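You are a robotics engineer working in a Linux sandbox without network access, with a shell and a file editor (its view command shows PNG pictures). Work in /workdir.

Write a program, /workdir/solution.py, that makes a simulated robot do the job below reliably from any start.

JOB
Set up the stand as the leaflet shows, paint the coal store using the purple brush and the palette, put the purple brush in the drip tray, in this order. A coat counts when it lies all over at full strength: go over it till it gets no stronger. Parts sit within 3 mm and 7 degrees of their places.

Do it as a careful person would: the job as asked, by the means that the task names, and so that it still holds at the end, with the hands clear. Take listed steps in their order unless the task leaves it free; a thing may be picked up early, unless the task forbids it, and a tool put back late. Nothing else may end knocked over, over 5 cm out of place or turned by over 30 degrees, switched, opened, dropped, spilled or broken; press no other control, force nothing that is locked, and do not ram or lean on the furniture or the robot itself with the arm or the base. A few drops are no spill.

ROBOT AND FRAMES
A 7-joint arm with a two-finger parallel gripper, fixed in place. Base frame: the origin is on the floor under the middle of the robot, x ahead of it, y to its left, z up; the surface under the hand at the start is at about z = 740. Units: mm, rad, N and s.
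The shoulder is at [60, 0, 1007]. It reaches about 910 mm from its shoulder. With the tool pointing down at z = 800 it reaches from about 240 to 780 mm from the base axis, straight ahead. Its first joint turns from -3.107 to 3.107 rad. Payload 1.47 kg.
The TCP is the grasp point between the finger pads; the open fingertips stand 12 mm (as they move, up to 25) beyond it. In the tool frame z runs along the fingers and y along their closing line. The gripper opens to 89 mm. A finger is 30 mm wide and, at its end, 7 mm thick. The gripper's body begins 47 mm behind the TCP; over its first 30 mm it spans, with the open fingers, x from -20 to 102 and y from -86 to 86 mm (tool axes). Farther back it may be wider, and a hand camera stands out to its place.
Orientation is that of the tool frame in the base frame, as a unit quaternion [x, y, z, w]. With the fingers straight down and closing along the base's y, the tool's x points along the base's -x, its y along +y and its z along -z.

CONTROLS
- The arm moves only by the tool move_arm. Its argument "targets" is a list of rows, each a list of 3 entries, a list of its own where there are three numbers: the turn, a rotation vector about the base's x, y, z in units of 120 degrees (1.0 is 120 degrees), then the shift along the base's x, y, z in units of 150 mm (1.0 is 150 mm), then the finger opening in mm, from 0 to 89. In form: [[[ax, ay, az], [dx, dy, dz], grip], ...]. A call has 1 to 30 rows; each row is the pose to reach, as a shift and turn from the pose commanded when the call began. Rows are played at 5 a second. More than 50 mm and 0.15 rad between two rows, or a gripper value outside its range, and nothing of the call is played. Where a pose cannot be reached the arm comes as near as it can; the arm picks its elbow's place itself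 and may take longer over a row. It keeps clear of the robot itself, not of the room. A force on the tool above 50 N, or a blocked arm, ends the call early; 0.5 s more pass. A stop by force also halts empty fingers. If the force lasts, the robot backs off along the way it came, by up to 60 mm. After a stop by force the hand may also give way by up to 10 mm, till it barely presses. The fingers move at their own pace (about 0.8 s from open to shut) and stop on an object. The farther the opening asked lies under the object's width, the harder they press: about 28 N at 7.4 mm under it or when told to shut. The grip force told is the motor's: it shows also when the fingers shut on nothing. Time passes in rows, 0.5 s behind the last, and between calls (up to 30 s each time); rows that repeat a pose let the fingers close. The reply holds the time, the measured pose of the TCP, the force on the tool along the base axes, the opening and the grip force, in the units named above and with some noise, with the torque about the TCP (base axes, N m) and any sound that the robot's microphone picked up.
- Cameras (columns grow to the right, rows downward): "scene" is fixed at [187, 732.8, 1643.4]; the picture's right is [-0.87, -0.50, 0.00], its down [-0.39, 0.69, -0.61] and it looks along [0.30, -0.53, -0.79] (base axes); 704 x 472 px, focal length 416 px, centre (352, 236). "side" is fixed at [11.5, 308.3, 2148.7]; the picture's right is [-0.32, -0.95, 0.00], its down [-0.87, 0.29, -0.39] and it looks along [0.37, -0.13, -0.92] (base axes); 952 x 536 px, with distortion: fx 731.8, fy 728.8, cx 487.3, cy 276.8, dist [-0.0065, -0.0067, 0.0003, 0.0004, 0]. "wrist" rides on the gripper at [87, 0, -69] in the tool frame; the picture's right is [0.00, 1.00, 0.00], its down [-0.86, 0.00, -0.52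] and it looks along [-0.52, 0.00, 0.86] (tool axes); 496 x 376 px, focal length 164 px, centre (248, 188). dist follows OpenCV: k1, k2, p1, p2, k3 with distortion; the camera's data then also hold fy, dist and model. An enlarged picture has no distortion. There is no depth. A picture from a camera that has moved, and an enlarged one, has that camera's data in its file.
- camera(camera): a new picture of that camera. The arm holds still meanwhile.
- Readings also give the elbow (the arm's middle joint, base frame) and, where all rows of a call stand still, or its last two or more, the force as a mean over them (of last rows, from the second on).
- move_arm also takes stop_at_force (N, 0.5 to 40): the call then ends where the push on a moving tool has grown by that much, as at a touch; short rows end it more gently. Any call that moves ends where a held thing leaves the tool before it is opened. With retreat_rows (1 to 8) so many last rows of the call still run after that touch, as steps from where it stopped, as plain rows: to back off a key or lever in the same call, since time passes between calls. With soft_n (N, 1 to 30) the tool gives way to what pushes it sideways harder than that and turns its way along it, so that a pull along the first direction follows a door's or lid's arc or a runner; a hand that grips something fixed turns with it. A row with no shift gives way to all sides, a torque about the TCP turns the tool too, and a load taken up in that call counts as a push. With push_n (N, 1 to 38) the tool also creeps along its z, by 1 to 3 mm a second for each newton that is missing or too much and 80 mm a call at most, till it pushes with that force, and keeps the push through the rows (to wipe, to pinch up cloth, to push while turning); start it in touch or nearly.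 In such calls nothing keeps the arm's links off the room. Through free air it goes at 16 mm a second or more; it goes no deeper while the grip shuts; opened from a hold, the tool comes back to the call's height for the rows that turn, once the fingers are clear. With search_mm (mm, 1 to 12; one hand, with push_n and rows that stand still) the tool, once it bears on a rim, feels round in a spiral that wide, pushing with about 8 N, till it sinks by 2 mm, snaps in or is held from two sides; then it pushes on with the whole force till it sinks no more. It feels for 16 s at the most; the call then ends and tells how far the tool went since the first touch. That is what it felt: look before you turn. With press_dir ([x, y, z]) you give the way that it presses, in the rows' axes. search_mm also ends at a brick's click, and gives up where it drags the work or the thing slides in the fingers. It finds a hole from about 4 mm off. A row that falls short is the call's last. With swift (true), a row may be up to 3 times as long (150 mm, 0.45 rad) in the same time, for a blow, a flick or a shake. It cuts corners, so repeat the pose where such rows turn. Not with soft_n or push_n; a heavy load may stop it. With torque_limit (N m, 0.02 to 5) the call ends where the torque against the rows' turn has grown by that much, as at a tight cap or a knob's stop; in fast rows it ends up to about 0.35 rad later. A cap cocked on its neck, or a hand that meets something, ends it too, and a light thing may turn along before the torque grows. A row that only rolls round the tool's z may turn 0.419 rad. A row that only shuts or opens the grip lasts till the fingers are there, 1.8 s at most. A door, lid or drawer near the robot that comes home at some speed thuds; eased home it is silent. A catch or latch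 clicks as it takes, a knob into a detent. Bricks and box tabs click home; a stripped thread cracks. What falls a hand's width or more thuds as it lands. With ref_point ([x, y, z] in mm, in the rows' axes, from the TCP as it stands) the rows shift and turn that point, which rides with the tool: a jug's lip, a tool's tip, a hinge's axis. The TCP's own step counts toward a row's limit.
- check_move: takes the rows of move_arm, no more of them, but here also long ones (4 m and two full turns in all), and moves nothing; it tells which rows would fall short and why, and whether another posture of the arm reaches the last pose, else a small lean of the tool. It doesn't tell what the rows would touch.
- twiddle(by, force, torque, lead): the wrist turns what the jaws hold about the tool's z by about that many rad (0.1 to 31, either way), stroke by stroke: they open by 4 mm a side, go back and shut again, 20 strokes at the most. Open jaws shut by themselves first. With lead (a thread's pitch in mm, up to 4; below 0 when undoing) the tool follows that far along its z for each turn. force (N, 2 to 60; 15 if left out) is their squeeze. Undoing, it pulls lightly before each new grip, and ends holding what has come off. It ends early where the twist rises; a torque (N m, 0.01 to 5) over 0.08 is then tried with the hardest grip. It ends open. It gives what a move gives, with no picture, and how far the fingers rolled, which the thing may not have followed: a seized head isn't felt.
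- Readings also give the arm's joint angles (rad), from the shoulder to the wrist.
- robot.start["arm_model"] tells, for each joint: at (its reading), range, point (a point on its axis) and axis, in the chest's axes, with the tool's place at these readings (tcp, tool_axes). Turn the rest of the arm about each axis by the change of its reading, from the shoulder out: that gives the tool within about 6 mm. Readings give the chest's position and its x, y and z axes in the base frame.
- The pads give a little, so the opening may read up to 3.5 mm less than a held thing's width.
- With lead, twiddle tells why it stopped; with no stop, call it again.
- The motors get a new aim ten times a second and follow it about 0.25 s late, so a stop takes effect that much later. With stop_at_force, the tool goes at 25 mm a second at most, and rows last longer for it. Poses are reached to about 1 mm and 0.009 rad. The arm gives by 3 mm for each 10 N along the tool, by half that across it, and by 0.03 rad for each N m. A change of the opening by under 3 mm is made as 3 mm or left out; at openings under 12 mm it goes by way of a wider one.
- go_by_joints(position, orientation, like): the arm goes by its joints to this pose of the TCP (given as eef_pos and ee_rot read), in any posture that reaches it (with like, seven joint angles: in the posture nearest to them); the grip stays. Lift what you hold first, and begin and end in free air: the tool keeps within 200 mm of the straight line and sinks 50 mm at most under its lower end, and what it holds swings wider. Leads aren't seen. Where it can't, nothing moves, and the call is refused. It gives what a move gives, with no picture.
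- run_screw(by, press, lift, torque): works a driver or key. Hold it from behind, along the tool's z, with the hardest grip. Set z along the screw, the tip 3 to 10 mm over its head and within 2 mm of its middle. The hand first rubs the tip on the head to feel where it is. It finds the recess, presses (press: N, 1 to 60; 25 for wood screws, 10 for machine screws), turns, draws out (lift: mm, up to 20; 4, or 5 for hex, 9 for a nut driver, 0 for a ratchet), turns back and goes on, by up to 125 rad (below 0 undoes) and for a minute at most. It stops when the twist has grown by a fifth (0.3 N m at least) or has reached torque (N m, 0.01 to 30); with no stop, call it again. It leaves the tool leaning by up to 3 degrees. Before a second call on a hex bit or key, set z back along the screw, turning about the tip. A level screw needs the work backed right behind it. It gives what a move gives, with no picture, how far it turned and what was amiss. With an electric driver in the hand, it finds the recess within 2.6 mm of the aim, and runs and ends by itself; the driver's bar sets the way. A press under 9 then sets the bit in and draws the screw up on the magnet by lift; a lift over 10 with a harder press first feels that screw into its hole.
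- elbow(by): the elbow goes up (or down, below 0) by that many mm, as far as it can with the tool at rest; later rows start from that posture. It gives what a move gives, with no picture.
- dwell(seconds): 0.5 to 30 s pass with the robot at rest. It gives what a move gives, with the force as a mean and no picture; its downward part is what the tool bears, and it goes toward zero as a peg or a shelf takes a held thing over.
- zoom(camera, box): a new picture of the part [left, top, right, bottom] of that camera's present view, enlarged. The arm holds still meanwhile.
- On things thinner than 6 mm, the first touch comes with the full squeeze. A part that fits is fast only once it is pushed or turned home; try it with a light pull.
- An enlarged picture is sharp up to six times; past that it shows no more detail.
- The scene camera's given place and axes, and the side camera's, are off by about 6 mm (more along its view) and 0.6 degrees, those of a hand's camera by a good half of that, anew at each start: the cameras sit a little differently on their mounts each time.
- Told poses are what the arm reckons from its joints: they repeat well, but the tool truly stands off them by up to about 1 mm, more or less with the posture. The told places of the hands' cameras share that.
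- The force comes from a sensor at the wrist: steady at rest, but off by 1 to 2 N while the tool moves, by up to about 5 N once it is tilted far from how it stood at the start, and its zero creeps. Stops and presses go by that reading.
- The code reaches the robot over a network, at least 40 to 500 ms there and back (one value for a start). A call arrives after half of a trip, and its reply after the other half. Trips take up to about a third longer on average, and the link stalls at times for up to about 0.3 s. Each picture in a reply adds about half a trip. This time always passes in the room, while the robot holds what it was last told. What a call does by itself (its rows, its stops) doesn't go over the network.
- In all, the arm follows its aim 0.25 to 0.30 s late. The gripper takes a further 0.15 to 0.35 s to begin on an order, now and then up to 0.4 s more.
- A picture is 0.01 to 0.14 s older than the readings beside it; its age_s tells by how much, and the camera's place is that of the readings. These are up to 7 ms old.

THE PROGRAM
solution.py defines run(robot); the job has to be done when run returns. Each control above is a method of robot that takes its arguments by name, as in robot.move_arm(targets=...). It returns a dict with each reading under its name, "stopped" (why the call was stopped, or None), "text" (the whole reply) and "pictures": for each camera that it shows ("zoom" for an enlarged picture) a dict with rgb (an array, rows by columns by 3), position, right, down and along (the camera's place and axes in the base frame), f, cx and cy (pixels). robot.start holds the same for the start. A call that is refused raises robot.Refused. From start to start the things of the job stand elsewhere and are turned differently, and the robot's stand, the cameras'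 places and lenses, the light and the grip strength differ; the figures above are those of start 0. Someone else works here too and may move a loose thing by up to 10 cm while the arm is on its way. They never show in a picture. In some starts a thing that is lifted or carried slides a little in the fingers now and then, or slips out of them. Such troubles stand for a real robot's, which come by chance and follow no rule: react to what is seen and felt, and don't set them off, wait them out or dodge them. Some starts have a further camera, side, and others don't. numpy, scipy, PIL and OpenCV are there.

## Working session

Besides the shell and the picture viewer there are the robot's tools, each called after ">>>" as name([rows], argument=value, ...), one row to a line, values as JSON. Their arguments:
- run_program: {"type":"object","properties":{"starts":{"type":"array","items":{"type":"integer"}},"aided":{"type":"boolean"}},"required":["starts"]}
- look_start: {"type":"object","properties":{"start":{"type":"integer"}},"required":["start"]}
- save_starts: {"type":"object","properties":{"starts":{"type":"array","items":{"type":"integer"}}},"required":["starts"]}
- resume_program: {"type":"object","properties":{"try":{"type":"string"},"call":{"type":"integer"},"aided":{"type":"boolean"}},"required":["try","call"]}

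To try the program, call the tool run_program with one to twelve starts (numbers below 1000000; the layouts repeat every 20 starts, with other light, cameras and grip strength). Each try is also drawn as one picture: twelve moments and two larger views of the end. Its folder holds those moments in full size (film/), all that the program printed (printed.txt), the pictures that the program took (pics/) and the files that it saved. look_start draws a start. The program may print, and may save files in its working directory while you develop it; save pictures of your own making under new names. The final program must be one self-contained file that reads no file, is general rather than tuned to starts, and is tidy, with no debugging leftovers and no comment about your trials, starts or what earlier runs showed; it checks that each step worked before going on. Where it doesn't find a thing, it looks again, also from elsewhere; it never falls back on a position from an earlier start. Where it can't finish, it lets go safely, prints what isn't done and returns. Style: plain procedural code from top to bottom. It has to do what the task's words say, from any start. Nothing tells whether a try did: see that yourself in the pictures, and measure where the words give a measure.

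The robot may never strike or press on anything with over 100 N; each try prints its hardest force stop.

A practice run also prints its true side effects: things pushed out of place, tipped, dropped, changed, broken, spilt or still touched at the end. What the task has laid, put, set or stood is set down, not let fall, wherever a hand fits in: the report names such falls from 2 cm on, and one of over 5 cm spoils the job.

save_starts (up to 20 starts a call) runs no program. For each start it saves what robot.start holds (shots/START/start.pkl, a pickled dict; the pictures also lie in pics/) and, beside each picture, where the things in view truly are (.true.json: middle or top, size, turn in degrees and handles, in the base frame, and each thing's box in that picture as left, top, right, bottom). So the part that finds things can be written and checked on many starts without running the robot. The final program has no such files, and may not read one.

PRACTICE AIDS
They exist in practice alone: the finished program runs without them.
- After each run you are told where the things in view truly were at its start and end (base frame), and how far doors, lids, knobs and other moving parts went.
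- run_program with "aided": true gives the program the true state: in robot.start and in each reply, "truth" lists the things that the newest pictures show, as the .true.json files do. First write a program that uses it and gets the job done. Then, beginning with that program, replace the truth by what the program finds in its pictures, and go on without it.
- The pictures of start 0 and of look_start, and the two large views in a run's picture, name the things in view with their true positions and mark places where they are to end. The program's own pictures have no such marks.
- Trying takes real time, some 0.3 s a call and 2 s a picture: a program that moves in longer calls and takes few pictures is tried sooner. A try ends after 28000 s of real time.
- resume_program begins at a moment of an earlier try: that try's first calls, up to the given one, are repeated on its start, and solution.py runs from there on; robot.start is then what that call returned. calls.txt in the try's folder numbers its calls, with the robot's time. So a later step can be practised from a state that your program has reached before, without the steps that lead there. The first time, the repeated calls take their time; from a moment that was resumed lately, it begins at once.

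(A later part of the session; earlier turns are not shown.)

```bash
cd /workdir && cat dev/p3_parts.py dev/p4_room.py
```

```text
# ---------------------------------------------------------------- finding the parts

UPRIGHT = np.eye(4)
RACK_Z = 16  # of a brush on its rack
XS, YS = np.arange(-480, 560, 1.5), np.arange(-290, 300, 1.5)  # the part of the table that is searched
TILTS = (0, 15, -15, 30, -30, 45, -45, 56, 66, -56, 120, 135, -135)


def resting(shape, rx=0, ry=0):
    """A shape turned so and lying on the plane z = 0, its middle over the origin."""
    T = pose(rx=rx, ry=ry) @ pose(z=-shape.corners[:, 2].max() / 2)
    return raised(T, -apply(T, shape.corners)[:, 2].min())


def part(name, shape, level, probe, colour, place=None, period=0, grips=(), grip_z=0, sinks=0,
         falls=(), flank=None, tilts=TILTS):
    """A loose thing.

    level: the height of its outline; probe, colour: points on its top and their colour against the
    stand's wood; place: where its foot belongs in the stand's frame; period: the turn after which it
    looks the same (0 if round); grips: (heading, width) pairs; sinks: how deep its socket is;
    falls: the turns about x and y after which it may lie, showing the colour flank;
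    tilts: how the hand may lean against it.
    """
    radius, height = shape.corners[:, :2].max(0).min() / 2, shape.corners[:, 2].max()
    return SimpleNamespace(**locals(), T=None, home=None, done=False, dropped=False, doubted=False,
                           rests=[UPRIGHT] * (shape is not BRUSH) + [resting(shape, *turn) for turn in falls],
                           core=np.vstack([ring(radius, z, n=6) for z in np.array([0.1, 0.15, 0.4, 0.65, 0.7, 0.8, 0.9]) * min(height, 118)]))


def all_round(width):
    return [(heading, width) for heading in range(0, 360, 15)]


def four_ways(w, d):
    return [(0, d), (180, d), (90, w), (270, w)]


def brush(name, colour, place, grip_z, headings, tilts):
    return part(name, BRUSH, 0, ring(2, 20), colour, place, 0, [(heading, 9.5) for heading in headings], grip_z, 18, [(0, 90)], None, tilts)


def list_things():
    """The parts, in the leaflet's steps, and the other things of the job."""
    side, end, over = (0, 90), (90, 0), (0, 180)
    pots = [part(f"{name} pot", POT, 69, ring(7, 70), colour, (x, 50, 8), 0, all_round(34), 42, 14, [side, over])
            for name, x, colour in (("brown", -90, (-0.91, 0.34, 0.09)), ("red", -30, (-0.52, 0.66, -0.02)),
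                                    ("cream", 30, (0.27, -0.14, 0.15)), ("grey", 90, (-0.16, -0.18, 0.37)))]
    sponge = part("sponge", SPONGE, 29, ring(6, 30), (-0.26, -0.48, -0.62), (-134, 50, 14), 180, four_ways(20, 32), 20, 8, [side, end])
    cups = [part("thimble cup", CUP, 26, ring(13, 24), (-0.75, -0.69, 0.31), (-126, y, 14), 0, all_round(29), 20, 8,
                 [(0, 85), over], (-0.2, -0.67, 0.36)) for y in (-10, -56)]
    S.palette = part("palette", PALETTE, 16, ring(9, 18), (-0.55, 0.66, -0.29), (62, -32, 16), 180, four_ways(42, 52), 10, 6,
                     [side, end, over], (-0.55, 0.2, 0.05))
    beaker = part("beaker", BEAKER, 48, ring(20.5, 48), (0.2, -0.19, 0.34), (-62, -32, 12), 0, all_round(44), 38, 10, [side, over])
    handle = part("handle", HANDLE, 46, ring(12, 48), (-0.13, 0.05, 0.01), (0, -44, 5), 90, all_round(34), 40, 17, [side], (-0.2, 0.08, -0.1))
    cradle = part("cradle", CRADLE, 14, ring(17, 10), (-0.78, -0.07, 0.32), (0, -44, 53), 180, four_ways(54, 68), 7, 9, [side, end, over])
    S.store = part("coal store", STORE, 50, ring(12, 58), (-0.75, -0.16, 0.43), (0, -44, 63), 360, four_ways(49, 60), 45, 4,
                   [(0, 88), end, (0, 144)], (-1.4, 0.35, 0.05))
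    brushes = [brush("red brush", (-0.55, 1.15, 0.15), (130, y, 4), 74, (0, 12, -12, 168, 180, 192), (-40, -48, -56, 58, 66, 90))
               for y in (8, -48)]
    S.steps = [pots, [sponge, *cups, S.palette, beaker, handle], [cradle], [S.store], brushes]
    S.parts = sum(S.steps, [])
    S.brush = brush("purple brush", (-0.28, 0.4, 1.1), None, 58, (0, 12, -12), (105, 110, 115, 90))
    S.tray = part("drip tray", TRAY, 12, ring(12, 4), (0.37, -0.19, 0.33), period=180)
    S.things = [*S.parts, S.brush, S.tray]


def stands(T):
    return T[2, 2] > 0.8


def leaning(T):
    """Ways in which a part may be caught askew in the socket where it would stand at T."""
    return [T @ pose(z=16, rz=heading) @ pose(ry=lean) @ pose(z=-13, rz=-heading) for lean in (18, 36) for heading in range(0, 360, 45)]


def looks(item, T):
    """Points of a part that rests as at T, and the colours that may be seen at them from above."""
    if stands(T):
        return apply(T, item.probe), item.colour
    return apply(T, item.core), np.linspace(item.flank or item.colour, item.colour, 4)[:3]


def colour_at(pics, points, blockers=()):
    """The colour of some points in the pictures that show them, leaving out glare."""
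    seen = []
    for pic in pics:
        uv = project(pic, points)
        keep = in_view(pic, uv) & ~hidden(points, pic.frame[:3, 3], [*pic.blockers, *blockers], 1)
        seen.append(log_colour(sample(pic.rgb, uv[None])[0, keep]))
    seen = np.vstack(seen)
    return np.median(seen[seen[:, 0] <= np.quantile(seen[:, 0], 0.6)], axis=0) if len(seen) else np.full(3, 9.0)


def colour_gap(seen, expected):
    weights = np.float32([0.4, 1, 1])
    return np.min([norm((seen - np.float32(S.wood + colour)) * weights, axis=-1) / (0.6 + norm(colour * weights))
                   for colour in np.unique(np.atleast_2d(expected), axis=0)], axis=0)


def layer(pics, xs, ys, z):
    """The edges and the colours that the pictures agree on at one height."""
    field, colour, count = (np.zeros((len(ys), len(xs), k), np.float32) for k in (2, 3, 1))
    for pic in pics:
        image, valid = plan_view(pic, S.stand, xs, ys, z)
        x, y, w, h = cv2.boundingRect(valid.astype(np.uint8))
        if w:
            box = np.s_[y:y + h, x:x + w]
            field[box] += edge_field(image[box], 0.7) * valid[box][..., None]
            colour[box] += image[box] * valid[box][..., None]
            count[box] += valid[box][..., None]
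    return field / (count + 0.5), log_colour(colour / np.maximum(count, 1))


def standing_guesses(item, pics, count=3, xs=XS, ys=YS):
    """The poses on the table where a thing's outline and colour fit the pictures best."""
    field, colour = layer(pics, xs, ys, item.level)
    step, edges = xs[1] - xs[0], item.shape.edges
    edges = edges[(abs(edges[:, 2] - item.level) < 2.5) & (abs(edges[:, 5]) < np.where(edges[:, 12] > 0, 0.6, 0.03))]
    half = int(norm(edges[:, :2], axis=1).max() / step) + 2

    def spread_over(image, points, weights):
        kernel = np.zeros((2 * half + 1,) * 2, np.float32)
        np.add.at(kernel, tuple(np.rint(points[:, 1::-1] / step + half).astype(int).T), weights / len(points))
        return cv2.filter2D(np.ascontiguousarray(image), -1, kernel, borderType=cv2.BORDER_CONSTANT)

    yaws = range(-20, 21) if item.shape is LEAFLET else range(0, 180, 3) if item.period > 90 else [0]
    scores = np.array([sum(spread_over(field[..., k], apply(pose(rz=yaw), edges[:, :3]), doubled(apply(pose(rz=yaw + 90), edges[:, 3:6]))[:, k])
                           for k in (0, 1)) for yaw in yaws])
    score = scores.max(0) - np.maximum(colour_gap(spread_over(colour, item.probe, 1), item.colour) - 0.08, 0)
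    for _ in range(count):
        _, best, _, (i, j) = cv2.minMaxLoc(score)
        if best > 0.1:
            yield S.stand @ pose(xs[i], ys[j], rz=yaws[scores[:, j, i].argmax()])
        cv2.circle(score, (i, j), int(20 / step), -1, -1)


def fallen_guesses(item, pics):
    """The poses, in any rest and at any height, that fit best where the table has changed since the first look,
    each with how far its score lags behind the best."""
    levels = np.arange(0, 100, 5)
    field, colour = map(np.array, zip(*[layer(pics, XS, YS, z) for z in levels]))
    change = colour - [layer(S.first_look, XS, YS, z)[1] for z in levels]
    change = np.minimum(norm(change - np.median(change[2], axis=(0, 1)), axis=-1) / 0.25, 1)
    field = field.reshape(-1, 2)

    def cells(points):
        return np.rint(points / [XS[1] - XS[0], YS[1] - YS[0], 5]).astype(int) @ [1, len(XS), len(XS) * len(YS)]

    found = []
    for rest in item.rests:
        E = item.shape.edges
        up = E[:, 6:9] @ rest[2, :3] > 0.01, E[:, 9:12] @ rest[2, :3] > 0.01
        E = E[np.where(E[:, 12] > 0, up[0] | up[1], up[0] != up[1]) & (abs(E[:, 3:6] @ rest[2, :3]) < 0.7)]
        E = E[apply(rest, E[:, :3])[:, 2] > middle(item, rest)[2] - 3]
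        E = E[::len(E) // 60 + 1]
        merit = (0.5 * change - np.clip(colour_gap(colour, looks(item, rest)[1]) - 0.1, 0, 0.5)).ravel()
        for support in (0, 11, STAND_TOP):
            z = middle(item, rest)[2] + support
            j, i = np.nonzero(cv2.blur(change[round(z / 5)], (9, 9)) > 0.5)
            i, j = i[(i + j) % 2 == 0], j[(i + j) % 2 == 0]
            spots = (j * len(XS) + i)[:, None]
            for yaw in range(0, 360, round(350 / item.height) if item.period or abs(rest[2, 2]) < 0.9 else 360)[:len(spots)]:
                T = pose(z=support, rz=yaw) @ rest
                across = apply(pose(rz=90), E[:, 3:6] @ T[:3, :3].T)[:, :2]
                directions = doubled(across / norm(across, axis=1, keepdims=True)).astype(np.float32)
                score = np.einsum("pnk,nk->p", field.take(spots + cells(apply(T, E[:, :3])), 0, mode="clip"), directions) / len(E)
                score += merit.take(spots + cells(looks(item, T)[0]), mode="clip").mean(1)
                for _ in range(3):
                    k = score.argmax()
                    found.append((score[k], S.stand @ pose(XS[i[k]], YS[j[k]]) @ T))
                    score[np.hypot(i - i[k], j - j[k]) < 20] = -1
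    guesses, ends = [], [[0, 0, 0], [0, 0, item.height]]
    for score, T in sorted(found, key=lambda entry: -entry[0]):
        if len(guesses) < 10 and all(abs(apply(T - U, ends)).max() > 9 for _, U in guesses) and is_free(item, T):
            guesses.append((score, T))
    return [(score - guesses[0][0], T) for score, T in guesses]


def best_views(pics, shape, T, count=4):
    """The pictures that show the most of a shape, and show it largest."""
    worth = [len(seen_edges(shape, T, pic)[0]) * (pic.f / norm((pic.frame - T)[:3, 3])) ** 0.5 for pic in pics]
    return [pics[i] for i in np.argsort(worth)[::-1][:count] if worth[i] > 0]


def others(item):
    return [other for other in S.things if other is not item and other.T is not None]


def middle(item, T):
    return apply(T, [0, 0, item.height / 2])


def blockers_of(item, near):
    """The solids that may hide something near a point."""
    return [planes for other in others(item) if norm(middle(other, other.T)[:2] - near[:2]) < 150
            for planes in placed_planes(other.shape, other.T)] + placed_planes(STAND, raised(S.stand, -1))


def fit_part(item, T, *arguments, **options):
    """Fit a part near T. The handle's round body says nothing about its square peg, so that is tried at every turn."""
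    yaws = range(-45, 45, 15) if item.shape is HANDLE and stands(T) else [0]
    return max((fit(item.shape, T @ pose(rz=yaw), *arguments, **options) for yaw in yaws), key=lambda found: found[1])


def refit(item, T, pics, dropped, reach):
    """Fit a part that rests near T. One that was dropped may lean on something."""
    pics, blockers = best_views(pics, item.shape, T), blockers_of(item, T[:3, 3])
    if abs(T[2, 2]) < 0.9:
        about, spread = pose(*middle(item, T), rz=bearing(T[:, 2])), [3 * reach, reach, 0.7, 0, 0.5, reach * 100 / item.height]
    else:
        about, spread = T, [reach, reach, 0.7, 0, 0, 8 if item.shape is HANDLE else 1.5 * reach * (item.period > 0)]
    level = fit_part(item, T, pics, spread, about, blockers)
    if not dropped:
        return level
    spread[2:5] = 1.5 * reach, 3 * reach * (item.period > 90 or about is T), 3 * reach
    askew = fit(item.shape, level[0], pics, spread, pose(*middle(item, level[0]), rz=bearing(about[:, 0])), blockers)
    return askew if askew[1] > level[1] + 0.06 else level


def likeness(item, T, pics, dropped, reach=4):
    """A part fitted near T, and how well edges and colour agree that it is there."""
    T, share = refit(item, T, pics, dropped, reach)
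    probe, expected = looks(item, T)
    return T, share - 1.5 * max(0, colour_gap(colour_at(pics, probe, blockers_of(item, T[:3, 3])), expected) - 0.12)


def is_free(item, T):
    """Whether no other thing is known to be at this place."""
    points = apply(T, item.core)
    return not any(((points @ planes[:, :3].T + planes[:, 3]).max(1) < 2).mean() > 0.1
                   for other in others(item) for planes in placed_planes(other.shape, other.T))


def racked_guesses(item, pics):
    """A brush on its rack is a bar of its handle's colour, with the bright ferrule and the tan bristles beyond one end."""
    colour = layer(pics, XS, YS, RACK_Z - 2)[1]

    def along(T, z0, z1):
        points = apply(T, np.linspace([0, 0, z0], [0, 0, z1]))
        return sample(colour, (points[None, :, :2] - [XS[0], YS[0]]) / (XS[1] - XS[0]))[0].mean(0)

    count, labels = cv2.connectedComponents((colour_gap(colour, item.colour) < 0.25).astype(np.uint8))
    for label in range(1, count):
        j, i = np.nonzero(labels == label)
        (x, y), size, angle = cv2.minAreaRect(np.c_[XS[i], YS[j]].astype(np.float32))
        if 90 < max(size) < 125 and min(size) < 16:
            ways = [pose(x, y, RACK_Z, rz=angle + 90 * (size[1] > size[0]) + flip) @ pose(-55.7, ry=90) for flip in (0, 180)]
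            yield S.stand @ max(ways, key=lambda T: along(T, 116, 132) @ [1, 0, 1] - along(T, 138, 145)[2])


def at_home(item, T):
    return norm((T - item.home)[:3, 3]) < 15


def edges_in_sight(item, T, pics):
    blockers = blockers_of(item, T[:3, 3])
    return max((len(seen_edges(item.shape, T, pic, blockers)[0]) for pic in best_views(pics, item.shape, T)), default=0)


def pick_guess(item, pics, guesses, dropped, least=0.42):
    """Of the guesses that fit, the one that explains the most edges: that evidence, its pose, and dropped."""
    best = 0, None, False
    for bonus, guess in guesses:
        if is_free(item, guess):
            T, score = likeness(item, guess, pics, dropped)
            evidence = (score + bonus - 0.2) * edges_in_sight(item, T, pics)
            note("  candidate", item.name, dropped, score, apply(inv(S.stand), middle(item, T)), np.degrees(np.arccos(T[2, 2].clip(-1, 1))).round(), evidence, bonus)
            if score > least and evidence > best[0]:
                best = evidence, T, dropped
    return best


def locate(item, pics):
    """Look for a thing in the pictures, as things are laid out and, after the first look, also as it may have fallen."""
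    if item.shape is BRUSH:
        guesses = [(0.5, T) for T in racked_guesses(item, pics) if item.home is None or at_home(item, T)]
        best = pick_guess(item, pics, guesses, False, 0.2)
        item.home = best[1] if item.home is None else item.home
    else:
        best = pick_guess(item, pics, [(0.08, T) for T in standing_guesses(item, pics)], False)
    if pics is not S.first_look and item is not S.tray:
        places = [S.stand @ pose(*twin.place) for twin in S.parts if twin.shape is item.shape]
        places = [(-0.05 * (U is not T), U) for T in places if is_free(item, T) for U in [T, *leaning(T)]]
        best = max(best, pick_guess(item, pics, fallen_guesses(item, pics) + places, True), key=lambda found: found[0])
    _, item.T, item.dropped = best


def located(item):
    if item.T is None:
        raise Trouble(f"the {item.name} was not found")
    return item


def find_leaflet(pics):
    board = part("leaflet", LEAFLET, 5, ring(10, 16, y=20), (0.35, -0.17, 0.3))
    for spots in ([], [(-120, 130), (120, 130)]):
        pics = pics + survey(spots)
        for T in standing_guesses(board, pics, 40, np.arange(-400, 400, 1.5), np.arange(80, 300, 1.5)):
            views = best_views(pics, LEAFLET, T, 6)
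            fits = [fit(LEAFLET, T @ pose(x, y), views, (20, 7, 0, 0, 0, 3)) for x, y in product((-15, 15), (-5, 5, 15))]
            S.leaflet, share = max(fits, key=lambda found: found[1])
            note("leaflet", share, [round(f[1], 2) for f in fits])
            if share > 0.5:
                return
    raise Trouble("the leaflet was not found")

# ---------------------------------------------------------------- keeping clear

MARGINS = (1, 3, 6, 12, 24)
MAP_CORNER, MAP_CELL, MAP_SIZE = np.array([-700, -500]), 2, (550, 700)
NEIGHBOURS = [block(300, 204, 0, 28, -492, 31), block(230, 150, 0, 50, -580, -155), block(44, 32, 0, 35, -417, -109),
              block(32, 20, 0, 24, -416, -181), block(70, 50, 0, 16, 418, -112), apply(pose(-590, 159), LEAFLET.solids[0])]


def map_room(without=None):
    """Height maps of all that is on the table, one for each margin to be kept."""
    to_stand = inv(S.stand)
    board = apply(to_stand @ S.leaflet, LEAFLET.solids[0] * [1.03, 1, 1] - [0, 4, 0])
    racks = [apply(to_stand @ item.home, block(30, 22, z - 4.5, z + 4.5, 12)) for item in S.things if item.home is not None for z in (33, 102)]
    racks += [np.minimum(np.vstack([a, b]), [np.inf, np.inf, 12]) for a, b in combinations(racks, 2) if norm(a[0] - b[0]) < 50]
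    solids = STAND.solids + racks + NEIGHBOURS + [board]
    solids += [apply(to_stand @ other.T, solid) for other in others(without) for solid in other.shape.solids]
    heights = np.zeros(MAP_SIZE, np.float32)
    for corners in solids:
        mask = np.zeros(MAP_SIZE, np.uint8)
        cv2.fillConvexPoly(mask, cv2.convexHull(np.int32((corners[:, :2] - MAP_CORNER) / MAP_CELL * 16)), 1, shift=4)
        j, i = np.nonzero(mask)
        tops = ConvexHull(corners).equations
        tops = tops[tops[:, 2] > 0.4]
        z = (-(np.c_[i, j] * MAP_CELL + MAP_CORNER) @ tops[:, :2].T - tops[:, 3]) / tops[:, 2]
        heights[j, i] = np.maximum(heights[j, i], np.minimum(z.min(1), corners[:, 2].max()))
    S.maps = [cv2.dilate(heights, cv2.getStructuringElement(cv2.MORPH_ELLIPSE, (margin // MAP_CELL * 2 + 1,) * 2))
              for margin in MARGINS]


@lru_cache(None)
def hand_points(opening):
    """Points all over the hand, its camera and the wrist, in the tool's frame."""
    points = []
    camera, wrist = block(86, 52, -135, -47, 62), turned((48, -300), (48, -150), n=12)
    socket = np.vstack([block(70, 70, -170, -95, -36), oblong(42, 70, -46)])
    for corners in gripper_solids(opening) + [camera, socket, wrist]:
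        step = 4 if corners[:, 2].max() > 0 else 9
        grid = np.array(list(product(*[np.linspace(a, b, int((b - a) / step) + 2) for a, b in zip(corners.min(0), corners.max(0))])))
        planes = ConvexHull(corners).equations
        depth = (grid @ planes[:, :3].T + planes[:, 3]).max(1)
        points += [grid[(depth < 0.01) & (depth > -0.8 * step)], make_shape([corners], step=step).edges[:, :3], corners]
    return np.vstack(points)


def moving_points():
    """Points all over the hand and what it holds, in the tool's frame."""
    if S.held is None:
        return hand_points(int(S.grip))
    return np.vstack([hand_points(int(S.width)), apply(S.hold, S.held.shape.edges[::3, :3])])


def room(poses, points, above=1.0):
    """For each pose, how many of the margins these points keep while they stay so far above things."""
    x, y, z = (inv(S.stand) @ np.reshape(poses, (-1, 4, 4)))[:, :3].swapaxes(0, 1) @ np.c_[points, np.ones(len(points))].T
    i, j = (((v - low) / MAP_CELL + 0.5).astype(int).clip(0, n - 1) for v, low, n in zip((x, y), MAP_CORNER, MAP_SIZE[::-1]))
    cells = j * MAP_SIZE[1] + i
    return sum((z - heights.take(cells)).min(1) > above for heights in S.maps)


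def arm_is_clear(q):
    """For each posture, whether the wrist and the forearm stay off all that is on the table."""
    pivots = forward(q)[2]
    balls = np.tile(np.eye(4), (5, len(q), 1, 1))
    balls[..., :3, 3] = np.linspace(pivots[:, 4], (pivots[:, 4] + pivots[:, 3]) / 2, 5)
    return room(balls, turned((52, 0), (37, -37), (0, -52), n=8)).reshape(5, -1).min(0) >= 4


def polar(T, q):
    """A tool pose as bearing, reach, height, the hand's heading against the bearing, and its lean."""
    beta = bearing_from_shoulder(T[:3, 3])
    R = pose(rz=-beta) @ T @ pose(rx=180)
    heading = bearing([R[0, 0] + R[1, 1], R[1, 0] - R[0, 1]])
    heading += 360 * round((-np.degrees(q[6]) - heading) / 360)
    return np.r_[beta, norm(T[:2, 3] - S.pivots[0, :2]), T[2, 3], heading, turn_of(pose(rz=-heading) @ R)[:2]]


def from_polar(rows):
    return np.array([pose(*S.pivots[0, :2], rz=beta) @ pose(reach, 0, z, rz=heading) @ pose(rx=lean_x, ry=lean_y) @ pose(rx=180)
                     for beta, reach, z, heading, lean_x, lean_y in rows])


def arc(a, b, step, turn):
    """Poses from one polar pose to another, at most a step and a turn apart."""
    rough = from_polar(np.linspace(a, b, 13))
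    need = max(norm(np.diff(rough[:, :3, 3], axis=0), axis=1).max() / step, norm(turn_of(rough[1:] @ inv(rough[:-1])), axis=1).max() / turn)
    return from_polar(np.linspace(a, b, int(12 * need) + 2))


def way_up(p, q, height):
    """From a polar pose to a height: straight up as far as the arm gets, then drawn in as far as it has to be."""
    top = np.r_[p[:2], max(p[2], height), p[3:]]
    straight, drawn_in = np.linspace(top, p, 9), np.linspace(top, top - [0, 240, 0, 0, 0, 0], 9)
    ok = inverse(from_polar([*straight, *drawn_in]), q)[1].reshape(2, 9)
    ok[:, -1] = True
    return straight[ok[0].argmax()], drawn_in[ok[1].argmax()]


def find_way(goal, q, points):
    """The lowest free way from here to a pose, as polar poses. The hand is drawn in or levelled only if it has to be."""
    start, end = polar(S.tool, S.joints), polar(goal, q)
    for lean, height in product((1, 0), np.arange(min(start[2], end[2]), TABLE_Z + 450, 15)):
        (up, a), (down, b) = way_up(start, S.joints, height), way_up(end, q, height)
        for reach in (1000, 640, 540, 440):
            stops = start, up, *[np.r_[p[0], min(p[1], reach), p[2:4], lean * p[4:]] for p in (a, b)], down, end
            across = np.vstack([arc(p, r, 12, 6) for p, r in zip(stops[1:4], stops[2:5])])
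            if room(across, points, 15).min() >= 4:
                postures, ok = inverse(across[::3], np.linspace(S.joints, q, len(across))[::3])
                if ok[1:].all() and arm_is_clear(postures).all():
                    return stops
    raise Trouble("there is no free way for the hand")


def travel(goal):
    """Go to a pose: up, over all that is in the way, and down."""
    points = moving_points()
    if S.held is not None:  # it may slide down in the fingers
        points = np.vstack([points, apply(inv(S.tool) @ raised(S.tool @ S.hold, -15), S.held.shape.edges[::3, :3])])
    q = inverse(goal)[0][0]
    stops, path = find_way(goal, q, points), []
    for p, r in zip(stops, stops[1:]):
        if abs(p - r).max() > 0.01:
            leg = list(arc(p, r, 40 if S.held is None else 30, 7.5))
            path += leg[1:] + leg[-1:]
    for k in range(0, len(path), 12):
        stopped = play([(turn_of(T @ inv(S.tool)), (T - S.tool)[:3, 3]) for T in path[k:k + 12]])
        if stopped:
            raise Trouble(stopped)
        if abs(S.joints[2]) > 0.9:
            note("   elbow before", S.joints, S.reply["elbow"], S.tool[:3, 3])
            read(S.robot.elbow(by=200))
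            note("   elbow after ", S.joints, S.reply["elbow"], S.tool[:3, 3], S.reply["text"][:200].replace("\n", " "))
    note("travel", len(path), "rows, height", stops[2][2] - TABLE_Z, "joints", S.joints, "planned", q)
    if norm((goal - S.tool)[:3, 3]) > 5:
        raise Trouble("the hand did not get there")


def rise():
    move(raised(S.tool, max(0, TABLE_Z + 280 - S.tool[2, 3])))


def straighten_arm():
    """Bring the arm back to its elbow-up posture, high over the table."""
    rise()
    swing(*overhead(apply(S.stand, [0, -100, 0]), 420))
```

```bash
cd /workdir && cat dev/p5_hands.py
```

```text
# ---------------------------------------------------------------- picking and seating

SPARE = 14  # how much wider than a thing the fingers open
CRAMP = np.array([np.inf, 9, 4, 1.5, 0.5, 0])  # the cost of keeping only so many margins
NO_WAY = SimpleNamespace(cost=np.inf)


def posture_costs(poses, points, lift):
    """How awkward each tool pose is, with the pose so much above it; infinite if it cannot be taken."""
    poses, index = np.unique(np.round(poses, 4) + 0.0, axis=0, return_inverse=True)
    costs = np.zeros(len(poses))
    for some_points in (points[::40], points):
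        free = np.flatnonzero(np.isfinite(costs))
        for some in np.array_split(free, len(free) // 40 + 1):
            costs[some] = CRAMP[room(poses[some], some_points)]
    free = np.isfinite(costs)
    if free.any():
        q, ok = inverse(poses[free])
        ok &= inverse(raised(poses[free], lift), q)[1] & arm_is_clear(q)
        costs[free] += np.where(ok, (q[:, 6] / 2.7) ** 4 + 0.1 * abs(q[:, 6]) + 0.3 * abs(q[:, 4])
                                + 4 * np.maximum(0, 0.95 - q[:, 3]) + 8 * np.maximum(0, 0.55 - q[:, 5]), np.inf)
    return costs[index.ravel()]


def grip_frames(item, width, stances):
    """Tool poses in a part's frame that span a width, and their costs. The part's height is spanned end to end.

    A stance is the hand's tilt against the part, and its shifts across and along the part.
    """
    rim = item.sinks if item.place and item.place[2] < STAND_TOP else 0
    tips = oblong(31, width, tip_reach(width))
    tilt, shift, along = np.transpose(stances)
    G = np.array([pose(x, 0, z) @ hand(0, lean) for lean, x, z in stances])
    cost = abs(tilt) / 25 * (item.shape is not BRUSH) + np.hypot(shift, along) / 8
    sideways = G.copy()
    sideways[:, 2, 3] += np.maximum(item.grip_z, rim + 2 + along - apply(G, tips)[..., 2].min(1))
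    for heading, across in item.grips:
        if width == across:
            lengthwise = 3 if item is S.store else 0.5  # the store's eaves give a poor hold
            yield pose(rz=heading) @ sideways, cost + lengthwise * (width != item.grips[0][1])
        elif width == item.height:
            for side in (90, -90):
                yield pose(z=width / 2, rz=heading) @ pose(rx=side) @ G[abs(tilt) <= 45][:300], cost[abs(tilt) <= 45][:300] + 2


def grips_for(item, width, stances, skews):
    """Ways to take a part across a width as it lies: the tool in the part's frame as it comes and once the
    fingers have pushed the part square to them, and a cost."""
    floor = max(apply(item.T, item.shape.corners)[:, 2].min() - 4.5, TABLE_Z + 1.2)
    tips, E = oblong(31, width, tip_reach(width)), item.shape.edges
    for frames, costs in grip_frames(item, width, stances):
        tools = item.T @ frames
        possible = (abs(tools[:, 2, 1]) < 0.25) & (tools[:, 2, 2] < -0.25)
        for tool, cost in zip(tools[possible], costs[possible]):
            up = [0, 0, 1] - tool[2, 1] * tool[:3, 1]
            tool[:3, 3] += up * max(0, floor - apply(tool, tips)[:, 2].min()) / up[2]
            G = inv(item.T) @ tool
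            x, y, z = apply(inv(G), E[:, :3]).T
            facing = abs(E[:, 6:12].reshape(-1, 2, 3) @ G[:3, 1]).max(1) > 0.92
            touched = (abs(x) < 13) & (abs(y) > width / 2 - np.where(facing, 2.5, 0.6))
            overlap = tip_reach(width) - max(z[touched & (side * y > 0)].min(initial=99) for side in (-1, 1))
            pinch = apply(G, tips).mean(0)
            for skew in skews if overlap > 2.5 and z[abs(x) < 22].min() > -43 else ():
                yield pose(*pinch, rz=skew) @ pose(*-pinch) @ G, G, cost + 20 / overlap + abs(skew) / 2


def plan(item, places, stances=None, skews=(0,), spare=SPARE):
    """The easiest grip that serves both for taking a part and for putting it at one of the places."""
    best, places = NO_WAY, np.array(places)
    for width in {width for _, width in item.grips} | ({item.height} if item.height < 75 else set()):
        ways = [(grip, hold, cost) for grip, hold, cost in grips_for(item, width, stances or [(tilt, 0, 0) for tilt in item.tilts], skews)
                if (places[:, 2] @ hold @ [0, 0, -150, 1]).max() > TABLE_Z + 60]  # the wrist's height at the place
        if not ways:
            continue
        grips, holds, costs = map(np.array, zip(*ways))
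        costs += posture_costs(item.T @ grips, np.vstack([hand_points(width + spare), hand_points(width)]), 60)
        if np.isinf(costs).all():
            continue
        few = np.argsort(costs)[:(1000 if stands(item.T) else 8000) // len(places)]
        grips, holds, costs = grips[few], holds[few], costs[few]
        putting = posture_costs([place @ G for G in holds for place in places], hand_points(width + 8), 50)
        total = costs[:, None] + putting.reshape(len(grips), -1) + (norm(turn_of(places @ inv(item.T)), axis=1) / 180) ** 2
        i, k = np.unravel_index(total.argmin(), total.shape)
        if total[i, k] < best.cost:
            best = SimpleNamespace(cost=total[i, k], grip=grips[i], hold=holds[i], width=width, opening=width + spare, place=places[k])
    if np.isfinite(best.cost):
        note("plan", item.name, best.cost, "tilt", np.degrees(np.arctan2(best.grip[2, 0], -best.grip[2, 2])), "at", best.grip[:3, 3], "width", best.width, best.opening, "place", (inv(S.stand) @ best.place)[:3, 3], bearing((inv(S.stand) @ best.place)[:, 0]))
    return best


def plan_seating(item):
    map_room(item)
    return plan(item, [S.stand @ pose(*item.place, rz=yaw) for yaw in range(0, 360, item.period or 15)])


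def plan_fetching(item, rests=(UPRIGHT,), tight=False):
    """How to bring a part to an open spot of the table within easy reach, or a brush back to its rack.
    In a tight corner the fingers open less and may take it anywhere, even with a corner of their tips."""
    spare, stances = SPARE, list(product(item.tilts, (0, 12, -12, 24, -24), [0]))
    if tight:
        spare, stances = 5, stances + list(np.random.default_rng(0).uniform(-1, 1, (5000, 3)) * [140, 35, 35])
    if item.shape is BRUSH:
        map_room(item)
        return NO_WAY if item.home is None or at_home(item, item.T) else plan(item, [item.home], stances, spare=spare)
    map_room()
    spots = np.array([S.stand @ pose(x, y) for x in range(-300, 301, 20) for y in range(-160, 101, 20)])
    space = sum(room(spots, turned((r, 1), (r / 2, 1), n=16), 0) for r in (35, 50, 65))
    reach = norm(spots[:, :2, 3] - S.pivots[0, :2], axis=1)
    spots = spots[np.argsort(((reach - 520) / 90) ** 2 - space)[:8 // len(rests)]]
    map_room(item)
    return plan(item, [spot @ pose(rz=yaw) @ rest for spot in spots for yaw in range(0, 360, 20) for rest in rests],
                stances, (0, 10, -10) if item.period > 90 and stands(item.T) else (0,), spare)


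def look_at(item, T, margin=12):
    return photo(apply(T, item.shape.corners), margin)


def look_from(eyes, points):
    """Bring the camera, with some points in view, to whichever of these places it gets to most easily, if any."""
    map_room()
    in_room = [planes for other in others(None) for planes in placed_planes(other.shape, other.T)]
    in_room += placed_planes(LEAFLET, S.leaflet) + placed_planes(STAND, S.stand)
    in_hand = [ConvexHull(solid).equations for solid in gripper_solids(S.width)]
    in_hand += placed_planes(S.held.shape, S.hold) if S.held else []
    goals, costs = [], []
    for rank, eye in enumerate(eyes):
        if hidden(points, eye, in_room, -0.5).any():
            continue
        for heading, tilt in product(range(0, 360, 30), (0, 20, 35, -20)):
            T = S.stand @ hand(heading, tilt)
            T[:3, 3] += eye - (T @ S.mount)[:3, 3]
            rays = apply(inv(T @ S.mount), points)
            if (abs(rays[:, :2]) < rays[:, 2:] * [1.25, 0.95]).all() \
                    and not hidden(apply(inv(T), points), S.mount[:3, 3], in_hand, 3).any():
                goals.append(T)
                costs.append(0.4 * rank + norm(turn_of(T @ inv(S.tool))) / 100)
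    if goals:
        costs += posture_costs(raised(np.array(goals), -15), moving_points(), 15)
    if np.isinf(min(costs, default=np.inf)):
        return False
    travel(goals[costs.argmin()])
    return True


def confirm(item, reach):
    """Measure a thing afresh where it should be."""
    pic = look_at(item, item.T, 10 + reach)
    T, share = refit(item, item.T, [pic], item.dropped, reach)
    debug_fit(item, T, pic)
    note("confirm", item.name, share, (inv(item.T) @ T)[:3, 3], turn_of(inv(item.T) @ T))
    item.T = T if share > 0.46 else None
    if item.T is None:
        raise Trouble(f"the {item.name} is not where it was")


def check_neighbours(item):
    """See that the other loose things in the hand's view are still where they were."""
    pic = zoom(248, 188, 1)
    for other in others(item):
        distance = norm(other.T[:3, 3] - pic.frame[:3, 3])
        if not other.done and not other.doubted and distance < 350:
            seen = edges_in_sight(other, other.T, [pic])
            if seen > 25:
                share = refit(other, other.T, [pic], other.dropped, 2)[1]
                note("   neighbour", other.name, share, seen, round(distance))
                if share < 0.15:
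                    other.T, other.doubted = None, True
                    raise Trouble(f"the {other.name} is not where it was")


def guarded(goal, force=6):
    if move(goal, 10, stop_at_force=force):
        raise Trouble("the hand met something")


def take(item, way):
    if np.isinf(way.cost):
        raise Trouble(f"there is no way to hold the {item.name}")
    grip, width = way.grip, way.width

    def over(gap):
        tool = item.T @ grip
        tips = apply(tool, oblong(31, width, tip_reach(way.opening)))
        return raised(tool, apply(item.T, item.shape.corners)[:, 2].max() + gap - tips[:, 2].min())

    if abs(S.joints[2]) > 1.2 or S.joints[5] < 0.1:
        straighten_arm()
    fingers(way.opening)
    map_room()
    travel(over(max(20, 80 - np.ptp(apply(item.T, item.shape.corners)[:, 2]))))
    planned = item.T
    confirm(item, 6)
    if norm(turn_of(item.T @ inv(planned))) > 12:
        raise Trouble(f"the {item.name} is turned otherwise than it seemed")
    check_neighbours(item)
    guarded(over(6))
    confirm(item, 3)
    guarded(item.T @ grip)
    fingers(width - 8)
    note("gripped", S.width, S.reply["grasp_force"], S.reply["wrist_force"])
    S.taken_from, item.T, item.dropped = item.T, None, False
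    if not -(7 if item.shape is SPONGE else 5) < S.width - width < 7:
        raise Trouble(f"the {item.name} is not between the fingers")
    S.held, S.hold = item, inv(S.tool) @ S.taken_from @ grip @ inv(way.hold)
    S.hold[1, 3] -= apply(S.hold, [0, 0, grip[2, 3]])[1]


def fit_held(item, T, pic):
    """A held thing is most likely where it was, else it has slid down a little, else it has swung round the pinch."""
    def near(U, spread, doubt):
        U, share = fit(item.shape, U, [pic], spread, about=pinch)
        return U, share - doubt - 0.015 * max(0, middle(item, U - T)[2] - 1)

    depth = np.clip(apply(inv(T) @ pic.tool, [0, 0, 10])[2], 0, item.height)
    pinch = pose(*apply(T, [0, 0, depth]), rz=bearing(pic.tool[:, 1]) - 90)
    fits = [near(T, (0.4, 0.3, 0.6, 0.3, 0.3, 0.6), 0)]
    fits += [near(raised(T, -slide), (0.6, 0.4, 3, 0.7, 1, 1), 0.1) for slide in (0, 4, 8, 12, -4, -8)]
    if max(share for _, share in fits) < 0.65:
        fits += [near(pinch @ pose(ry=swing) @ inv(pinch) @ raised(T, -slide), (2, 0.7, 3, 1.5, 6, 2), 0.2)
                 for swing in range(-36, 37, 9) for slide in (0, 6)]
    note("hold", np.array([f[1] for f in fits[:7]]), max([f[1] for f in fits[7:]], default=0))
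    return max(fits, key=lambda found: found[1])


def check_hold():
    """Measure how the held thing sits in the fingers."""
    item = S.held
    corners = apply(S.tool @ S.hold, item.shape.corners)
    pic = photo(np.vstack([corners, corners - [0, 0, 10]]), 6)
    T, share = fit_held(item, S.tool @ S.hold, pic)
    note("   moved", (inv(S.tool) @ T)[:3, 3] - S.hold[:3, 3], turn_of(inv(S.tool) @ T @ inv(S.hold)), S.width)
    debug_fit(item, T, pic)
    if share < 0.3:
        raise Trouble(f"the {item.name} is not seen in the fingers")
    S.hold = inv(S.tool) @ T


def aim(item, place):
    """Where the held part has to go, measured from just above that place."""
    local = inv(S.stand) @ place
    held = placed_planes(item.shape, S.tool @ S.hold)
    if item.place[2] > STAND_TOP:
        base = S.parts[S.parts.index(item) - 1]
        T, share = fit(base.shape, base.T, [look_at(base, base.T)], (1.5, 1.5, 1, 0, 0, 3),
                       blockers=held + blockers_of(base, base.T[:3, 3]))
        note("base here", share, (inv(base.T) @ T)[:3, 3], turn_of(inv(base.T) @ T))
        if 0 < share < 0.2:  # with 0 the held part hides it all
            base.T, base.done = None, False
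            raise Trouble(f"the {base.name} is no longer in its place")
        return T @ pose(z=item.place[2] - base.place[2], rz=round(bearing((inv(T) @ place)[:, 0]) / 90) * 90)
    spot = apply(S.stand, [*item.place[:2], STAND_TOP])
    pic = photo(spot, 75)
    stand, share = fit(STAND, S.stand, [pic], (1.5, 1.5, 1, 0, 0, 0.3), S.stand @ local, held + blockers_of(item, spot)[:-1])
    note("stand here", share, (inv(S.stand @ local) @ stand @ local)[:3, 3])
    debug_fit(SimpleNamespace(name="stand", shape=STAND), stand, pic)
    return stand @ local


def press_home():
    """From free air, press down gently, giving way to the sides, till the hand sinks no more."""
    push = max(1, 3 + S.reply["wrist_force"][2])  # the sensor's zero shifts as the hand leans
    for _ in range(6):
        height = S.tool[2, 3]
        stopped = play([(np.zeros(3), np.zeros(3))] * 10, push_n=push, soft_n=1, press_dir=[0, 0, -1])
        note("  pressed", height - S.tool[2, 3], S.reply["wrist_force"], S.reply.get("mean force"), stopped)
        if height - S.tool[2, 3] < 1:
            break


def release(spare=8):
    S.held = None
    fingers(S.width + spare)
    move(raised(S.tool, 45), 10)


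def set_down(place):
    """Put what is held down on something flat."""
    item = S.held
    map_room()
    travel(raised(place, 40) @ inv(S.hold))
    check_hold()
    if not move(raised(place, 2) @ inv(S.hold), 4, stop_at_force=2):
        press_home()
    release(4 if item.shape is BRUSH else 8)  # opened wider, the fingers would jam in the drip tray
    item.T = place


def plan_detour(item, good_enough):
    """The best way to put a part down in the open: standing if that is easy, else perhaps on its side."""
    on_side = [rest @ pose(rz=spin) for rest in item.rests if abs(rest[2, 2]) < 0.5
               for spin in range(0, 360, min(item.period, 180) or 45)]
    best = NO_WAY
    for tight, rests in product((False, True), [[UPRIGHT]] + [on_side] * (not stands(item.T))):
        way = plan_fetching(item, rests, tight)
        best = min(best, SimpleNamespace(**{**vars(way), "cost": way.cost + 2 * tight + 4 * (rests is on_side)}), key=lambda way: way.cost)
        if best.cost < 11 or good_enough:
            break
    return best


def make_ready(item, planner):
    """The way to take a part for its next use. If it lies badly for that, it is first put down elsewhere."""
    way = planner(item)
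    for limit in (6, 14, np.inf):
        if way.cost < limit:
            break
        detour = plan_detour(item, way.cost < 14)
        if way.cost <= detour.cost + 3:
            break
        take(item, detour)
        set_down(detour.place)
        confirm(item, 9)
        way = planner(item)
    return way


def seat(item, place):
    map_room()
    for miss in [np.zeros(3)] * 2 + [*ring(1.6, 0, n=6), *ring(3, 0, n=8)]:
        travel(raised(place, item.sinks + 35) @ inv(S.hold))
        check_hold()
        target = aim(item, place)
        if not move(pose(*miss) @ raised(target, item.sinks + 2) @ inv(S.hold), 10, stop_at_force=3):
            note("  free", S.reply["wrist_force"], S.reply.get("mean force"))
            press_home()
        note("seating", miss, (inv(target) @ S.tool @ S.hold)[:3, 3], turn_of(inv(target) @ S.tool @ S.hold))
        if (inv(target) @ S.tool @ S.hold)[2, 3] < 2.5:
            break
    else:
        raise Trouble(f"the {item.name} does not go into its place")
    release()
    check_seat(item, target)


def check_seat(item, target):
    """See that a part stands level and deep in its place."""
    pic = look_at(item, target, 16)
    blockers = blockers_of(item, target[:3, 3])
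    lean, turn = 4 if item.shape is BRUSH else 1, 8 if item.shape is HANDLE else 3 * (item.period > 0)
    level = fit_part(item, target, [pic], (1.2, 1.2, 0.7, lean, lean, turn), blockers=blockers)
    askew = max((fit(item.shape, T, [pic], (4, 4, 5, 12, 12, 2 * turn), blockers=blockers)
                 for T in [raised(target, 3)] + leaning(target) * (level[1] < 0.6)), key=lambda found: found[1])
    note("seated", level[1], (inv(target) @ level[0])[:3, 3], turn_of(inv(target) @ level[0]), "or", askew[1], (inv(target) @ askew[0])[:3, 3], turn_of(inv(target) @ askew[0]))
    T, share = level if level[1] > askew[1] - 0.06 else askew
    debug_fit(item, T, pic)
    error = inv(target) @ T
    item.done = share > 0.47 and error[2, 3] < 3 and norm(turn_of(error)[:2]) < 4 + lean and abs(turn_of(error)[2]) < 6
    item.T, item.dropped = level[0] if item.done else T if share > 0.47 else None, not item.done
    note_truth(item)
    if not item.done:
        raise Trouble(f"the {item.name} does not sit in its place")


def inspect_stand():
    """See from above that the seated parts still sit; where that leaves doubt, look from near."""
    rise()
    pics = survey([(-70, -60), (70, -60)])
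    for item, above in zip(S.parts, S.parts[1:] + [None]):
        covered = above is not None and above.done and above.place[2] > STAND_TOP
        if item.done and not covered: note("inspect", item.name, likeness(item, item.T, pics, False, 1.5)[1])
        if item.done and not covered and likeness(item, item.T, pics, False, 1.5)[1] < 0.5:
            top = apply(item.T, ring(5, item.height + 1, n=4))
            if look_from([top[0] + offset for z in (130, 190) for offset in ring(70, z, n=8)], top):
                check_seat(item, item.T)
    S.inspected = True


def get_clear():
    """Set down what is held, where it was taken if possible, and lift the hand."""
    item = S.held
    if item is not None:
        try:
            map_room()
            travel(raised(S.taken_from, 35) @ inv(S.hold))
        except Trouble:
            pass
        move(raised(S.tool, TABLE_Z - apply(S.tool @ S.hold, item.shape.corners)[:, 2].min() - 3), 4, stop_at_force=2)
    release()
    straighten_arm()


def is_tape(pic, T):
    """Whether a picture shows the yellow tape at the foot of the front gable of a store that stands at T."""
    colour = colour_at([pic], apply(T, TAPE)) - S.wood
    note("tape?", colour)
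    return colour[2] < -0.7


def look_at_gable(T):
    """A picture of the front gable of a store that stands at T, if it can be had."""
    eyes = [apply(T, [x, -y, z]) for y, z in ((150, 110), (160, 150), (170, 190), (150, 220), (220, 280)) for x in (0, 60, -60)]
    return photo(apply(T, GABLE), 15) if look_from(eyes, apply(T, GABLE)) else None


def plan_store(store):
    """The coal store is seated only once it stands and a look at one gable has told which is the taped one."""
    for T in sorted([store.T, store.T @ pose(rz=180)], key=lambda T: norm(apply(T, [0, -99, 0]) - S.pivots[0])):
        if stands(T) and (pic := look_at_gable(T)):
            store.T = T
            confirm(store, 6)
            if not is_tape(pic, store.T):
                store.T = store.T @ pose(rz=180)
            return plan_seating(store)
    return NO_WAY
```

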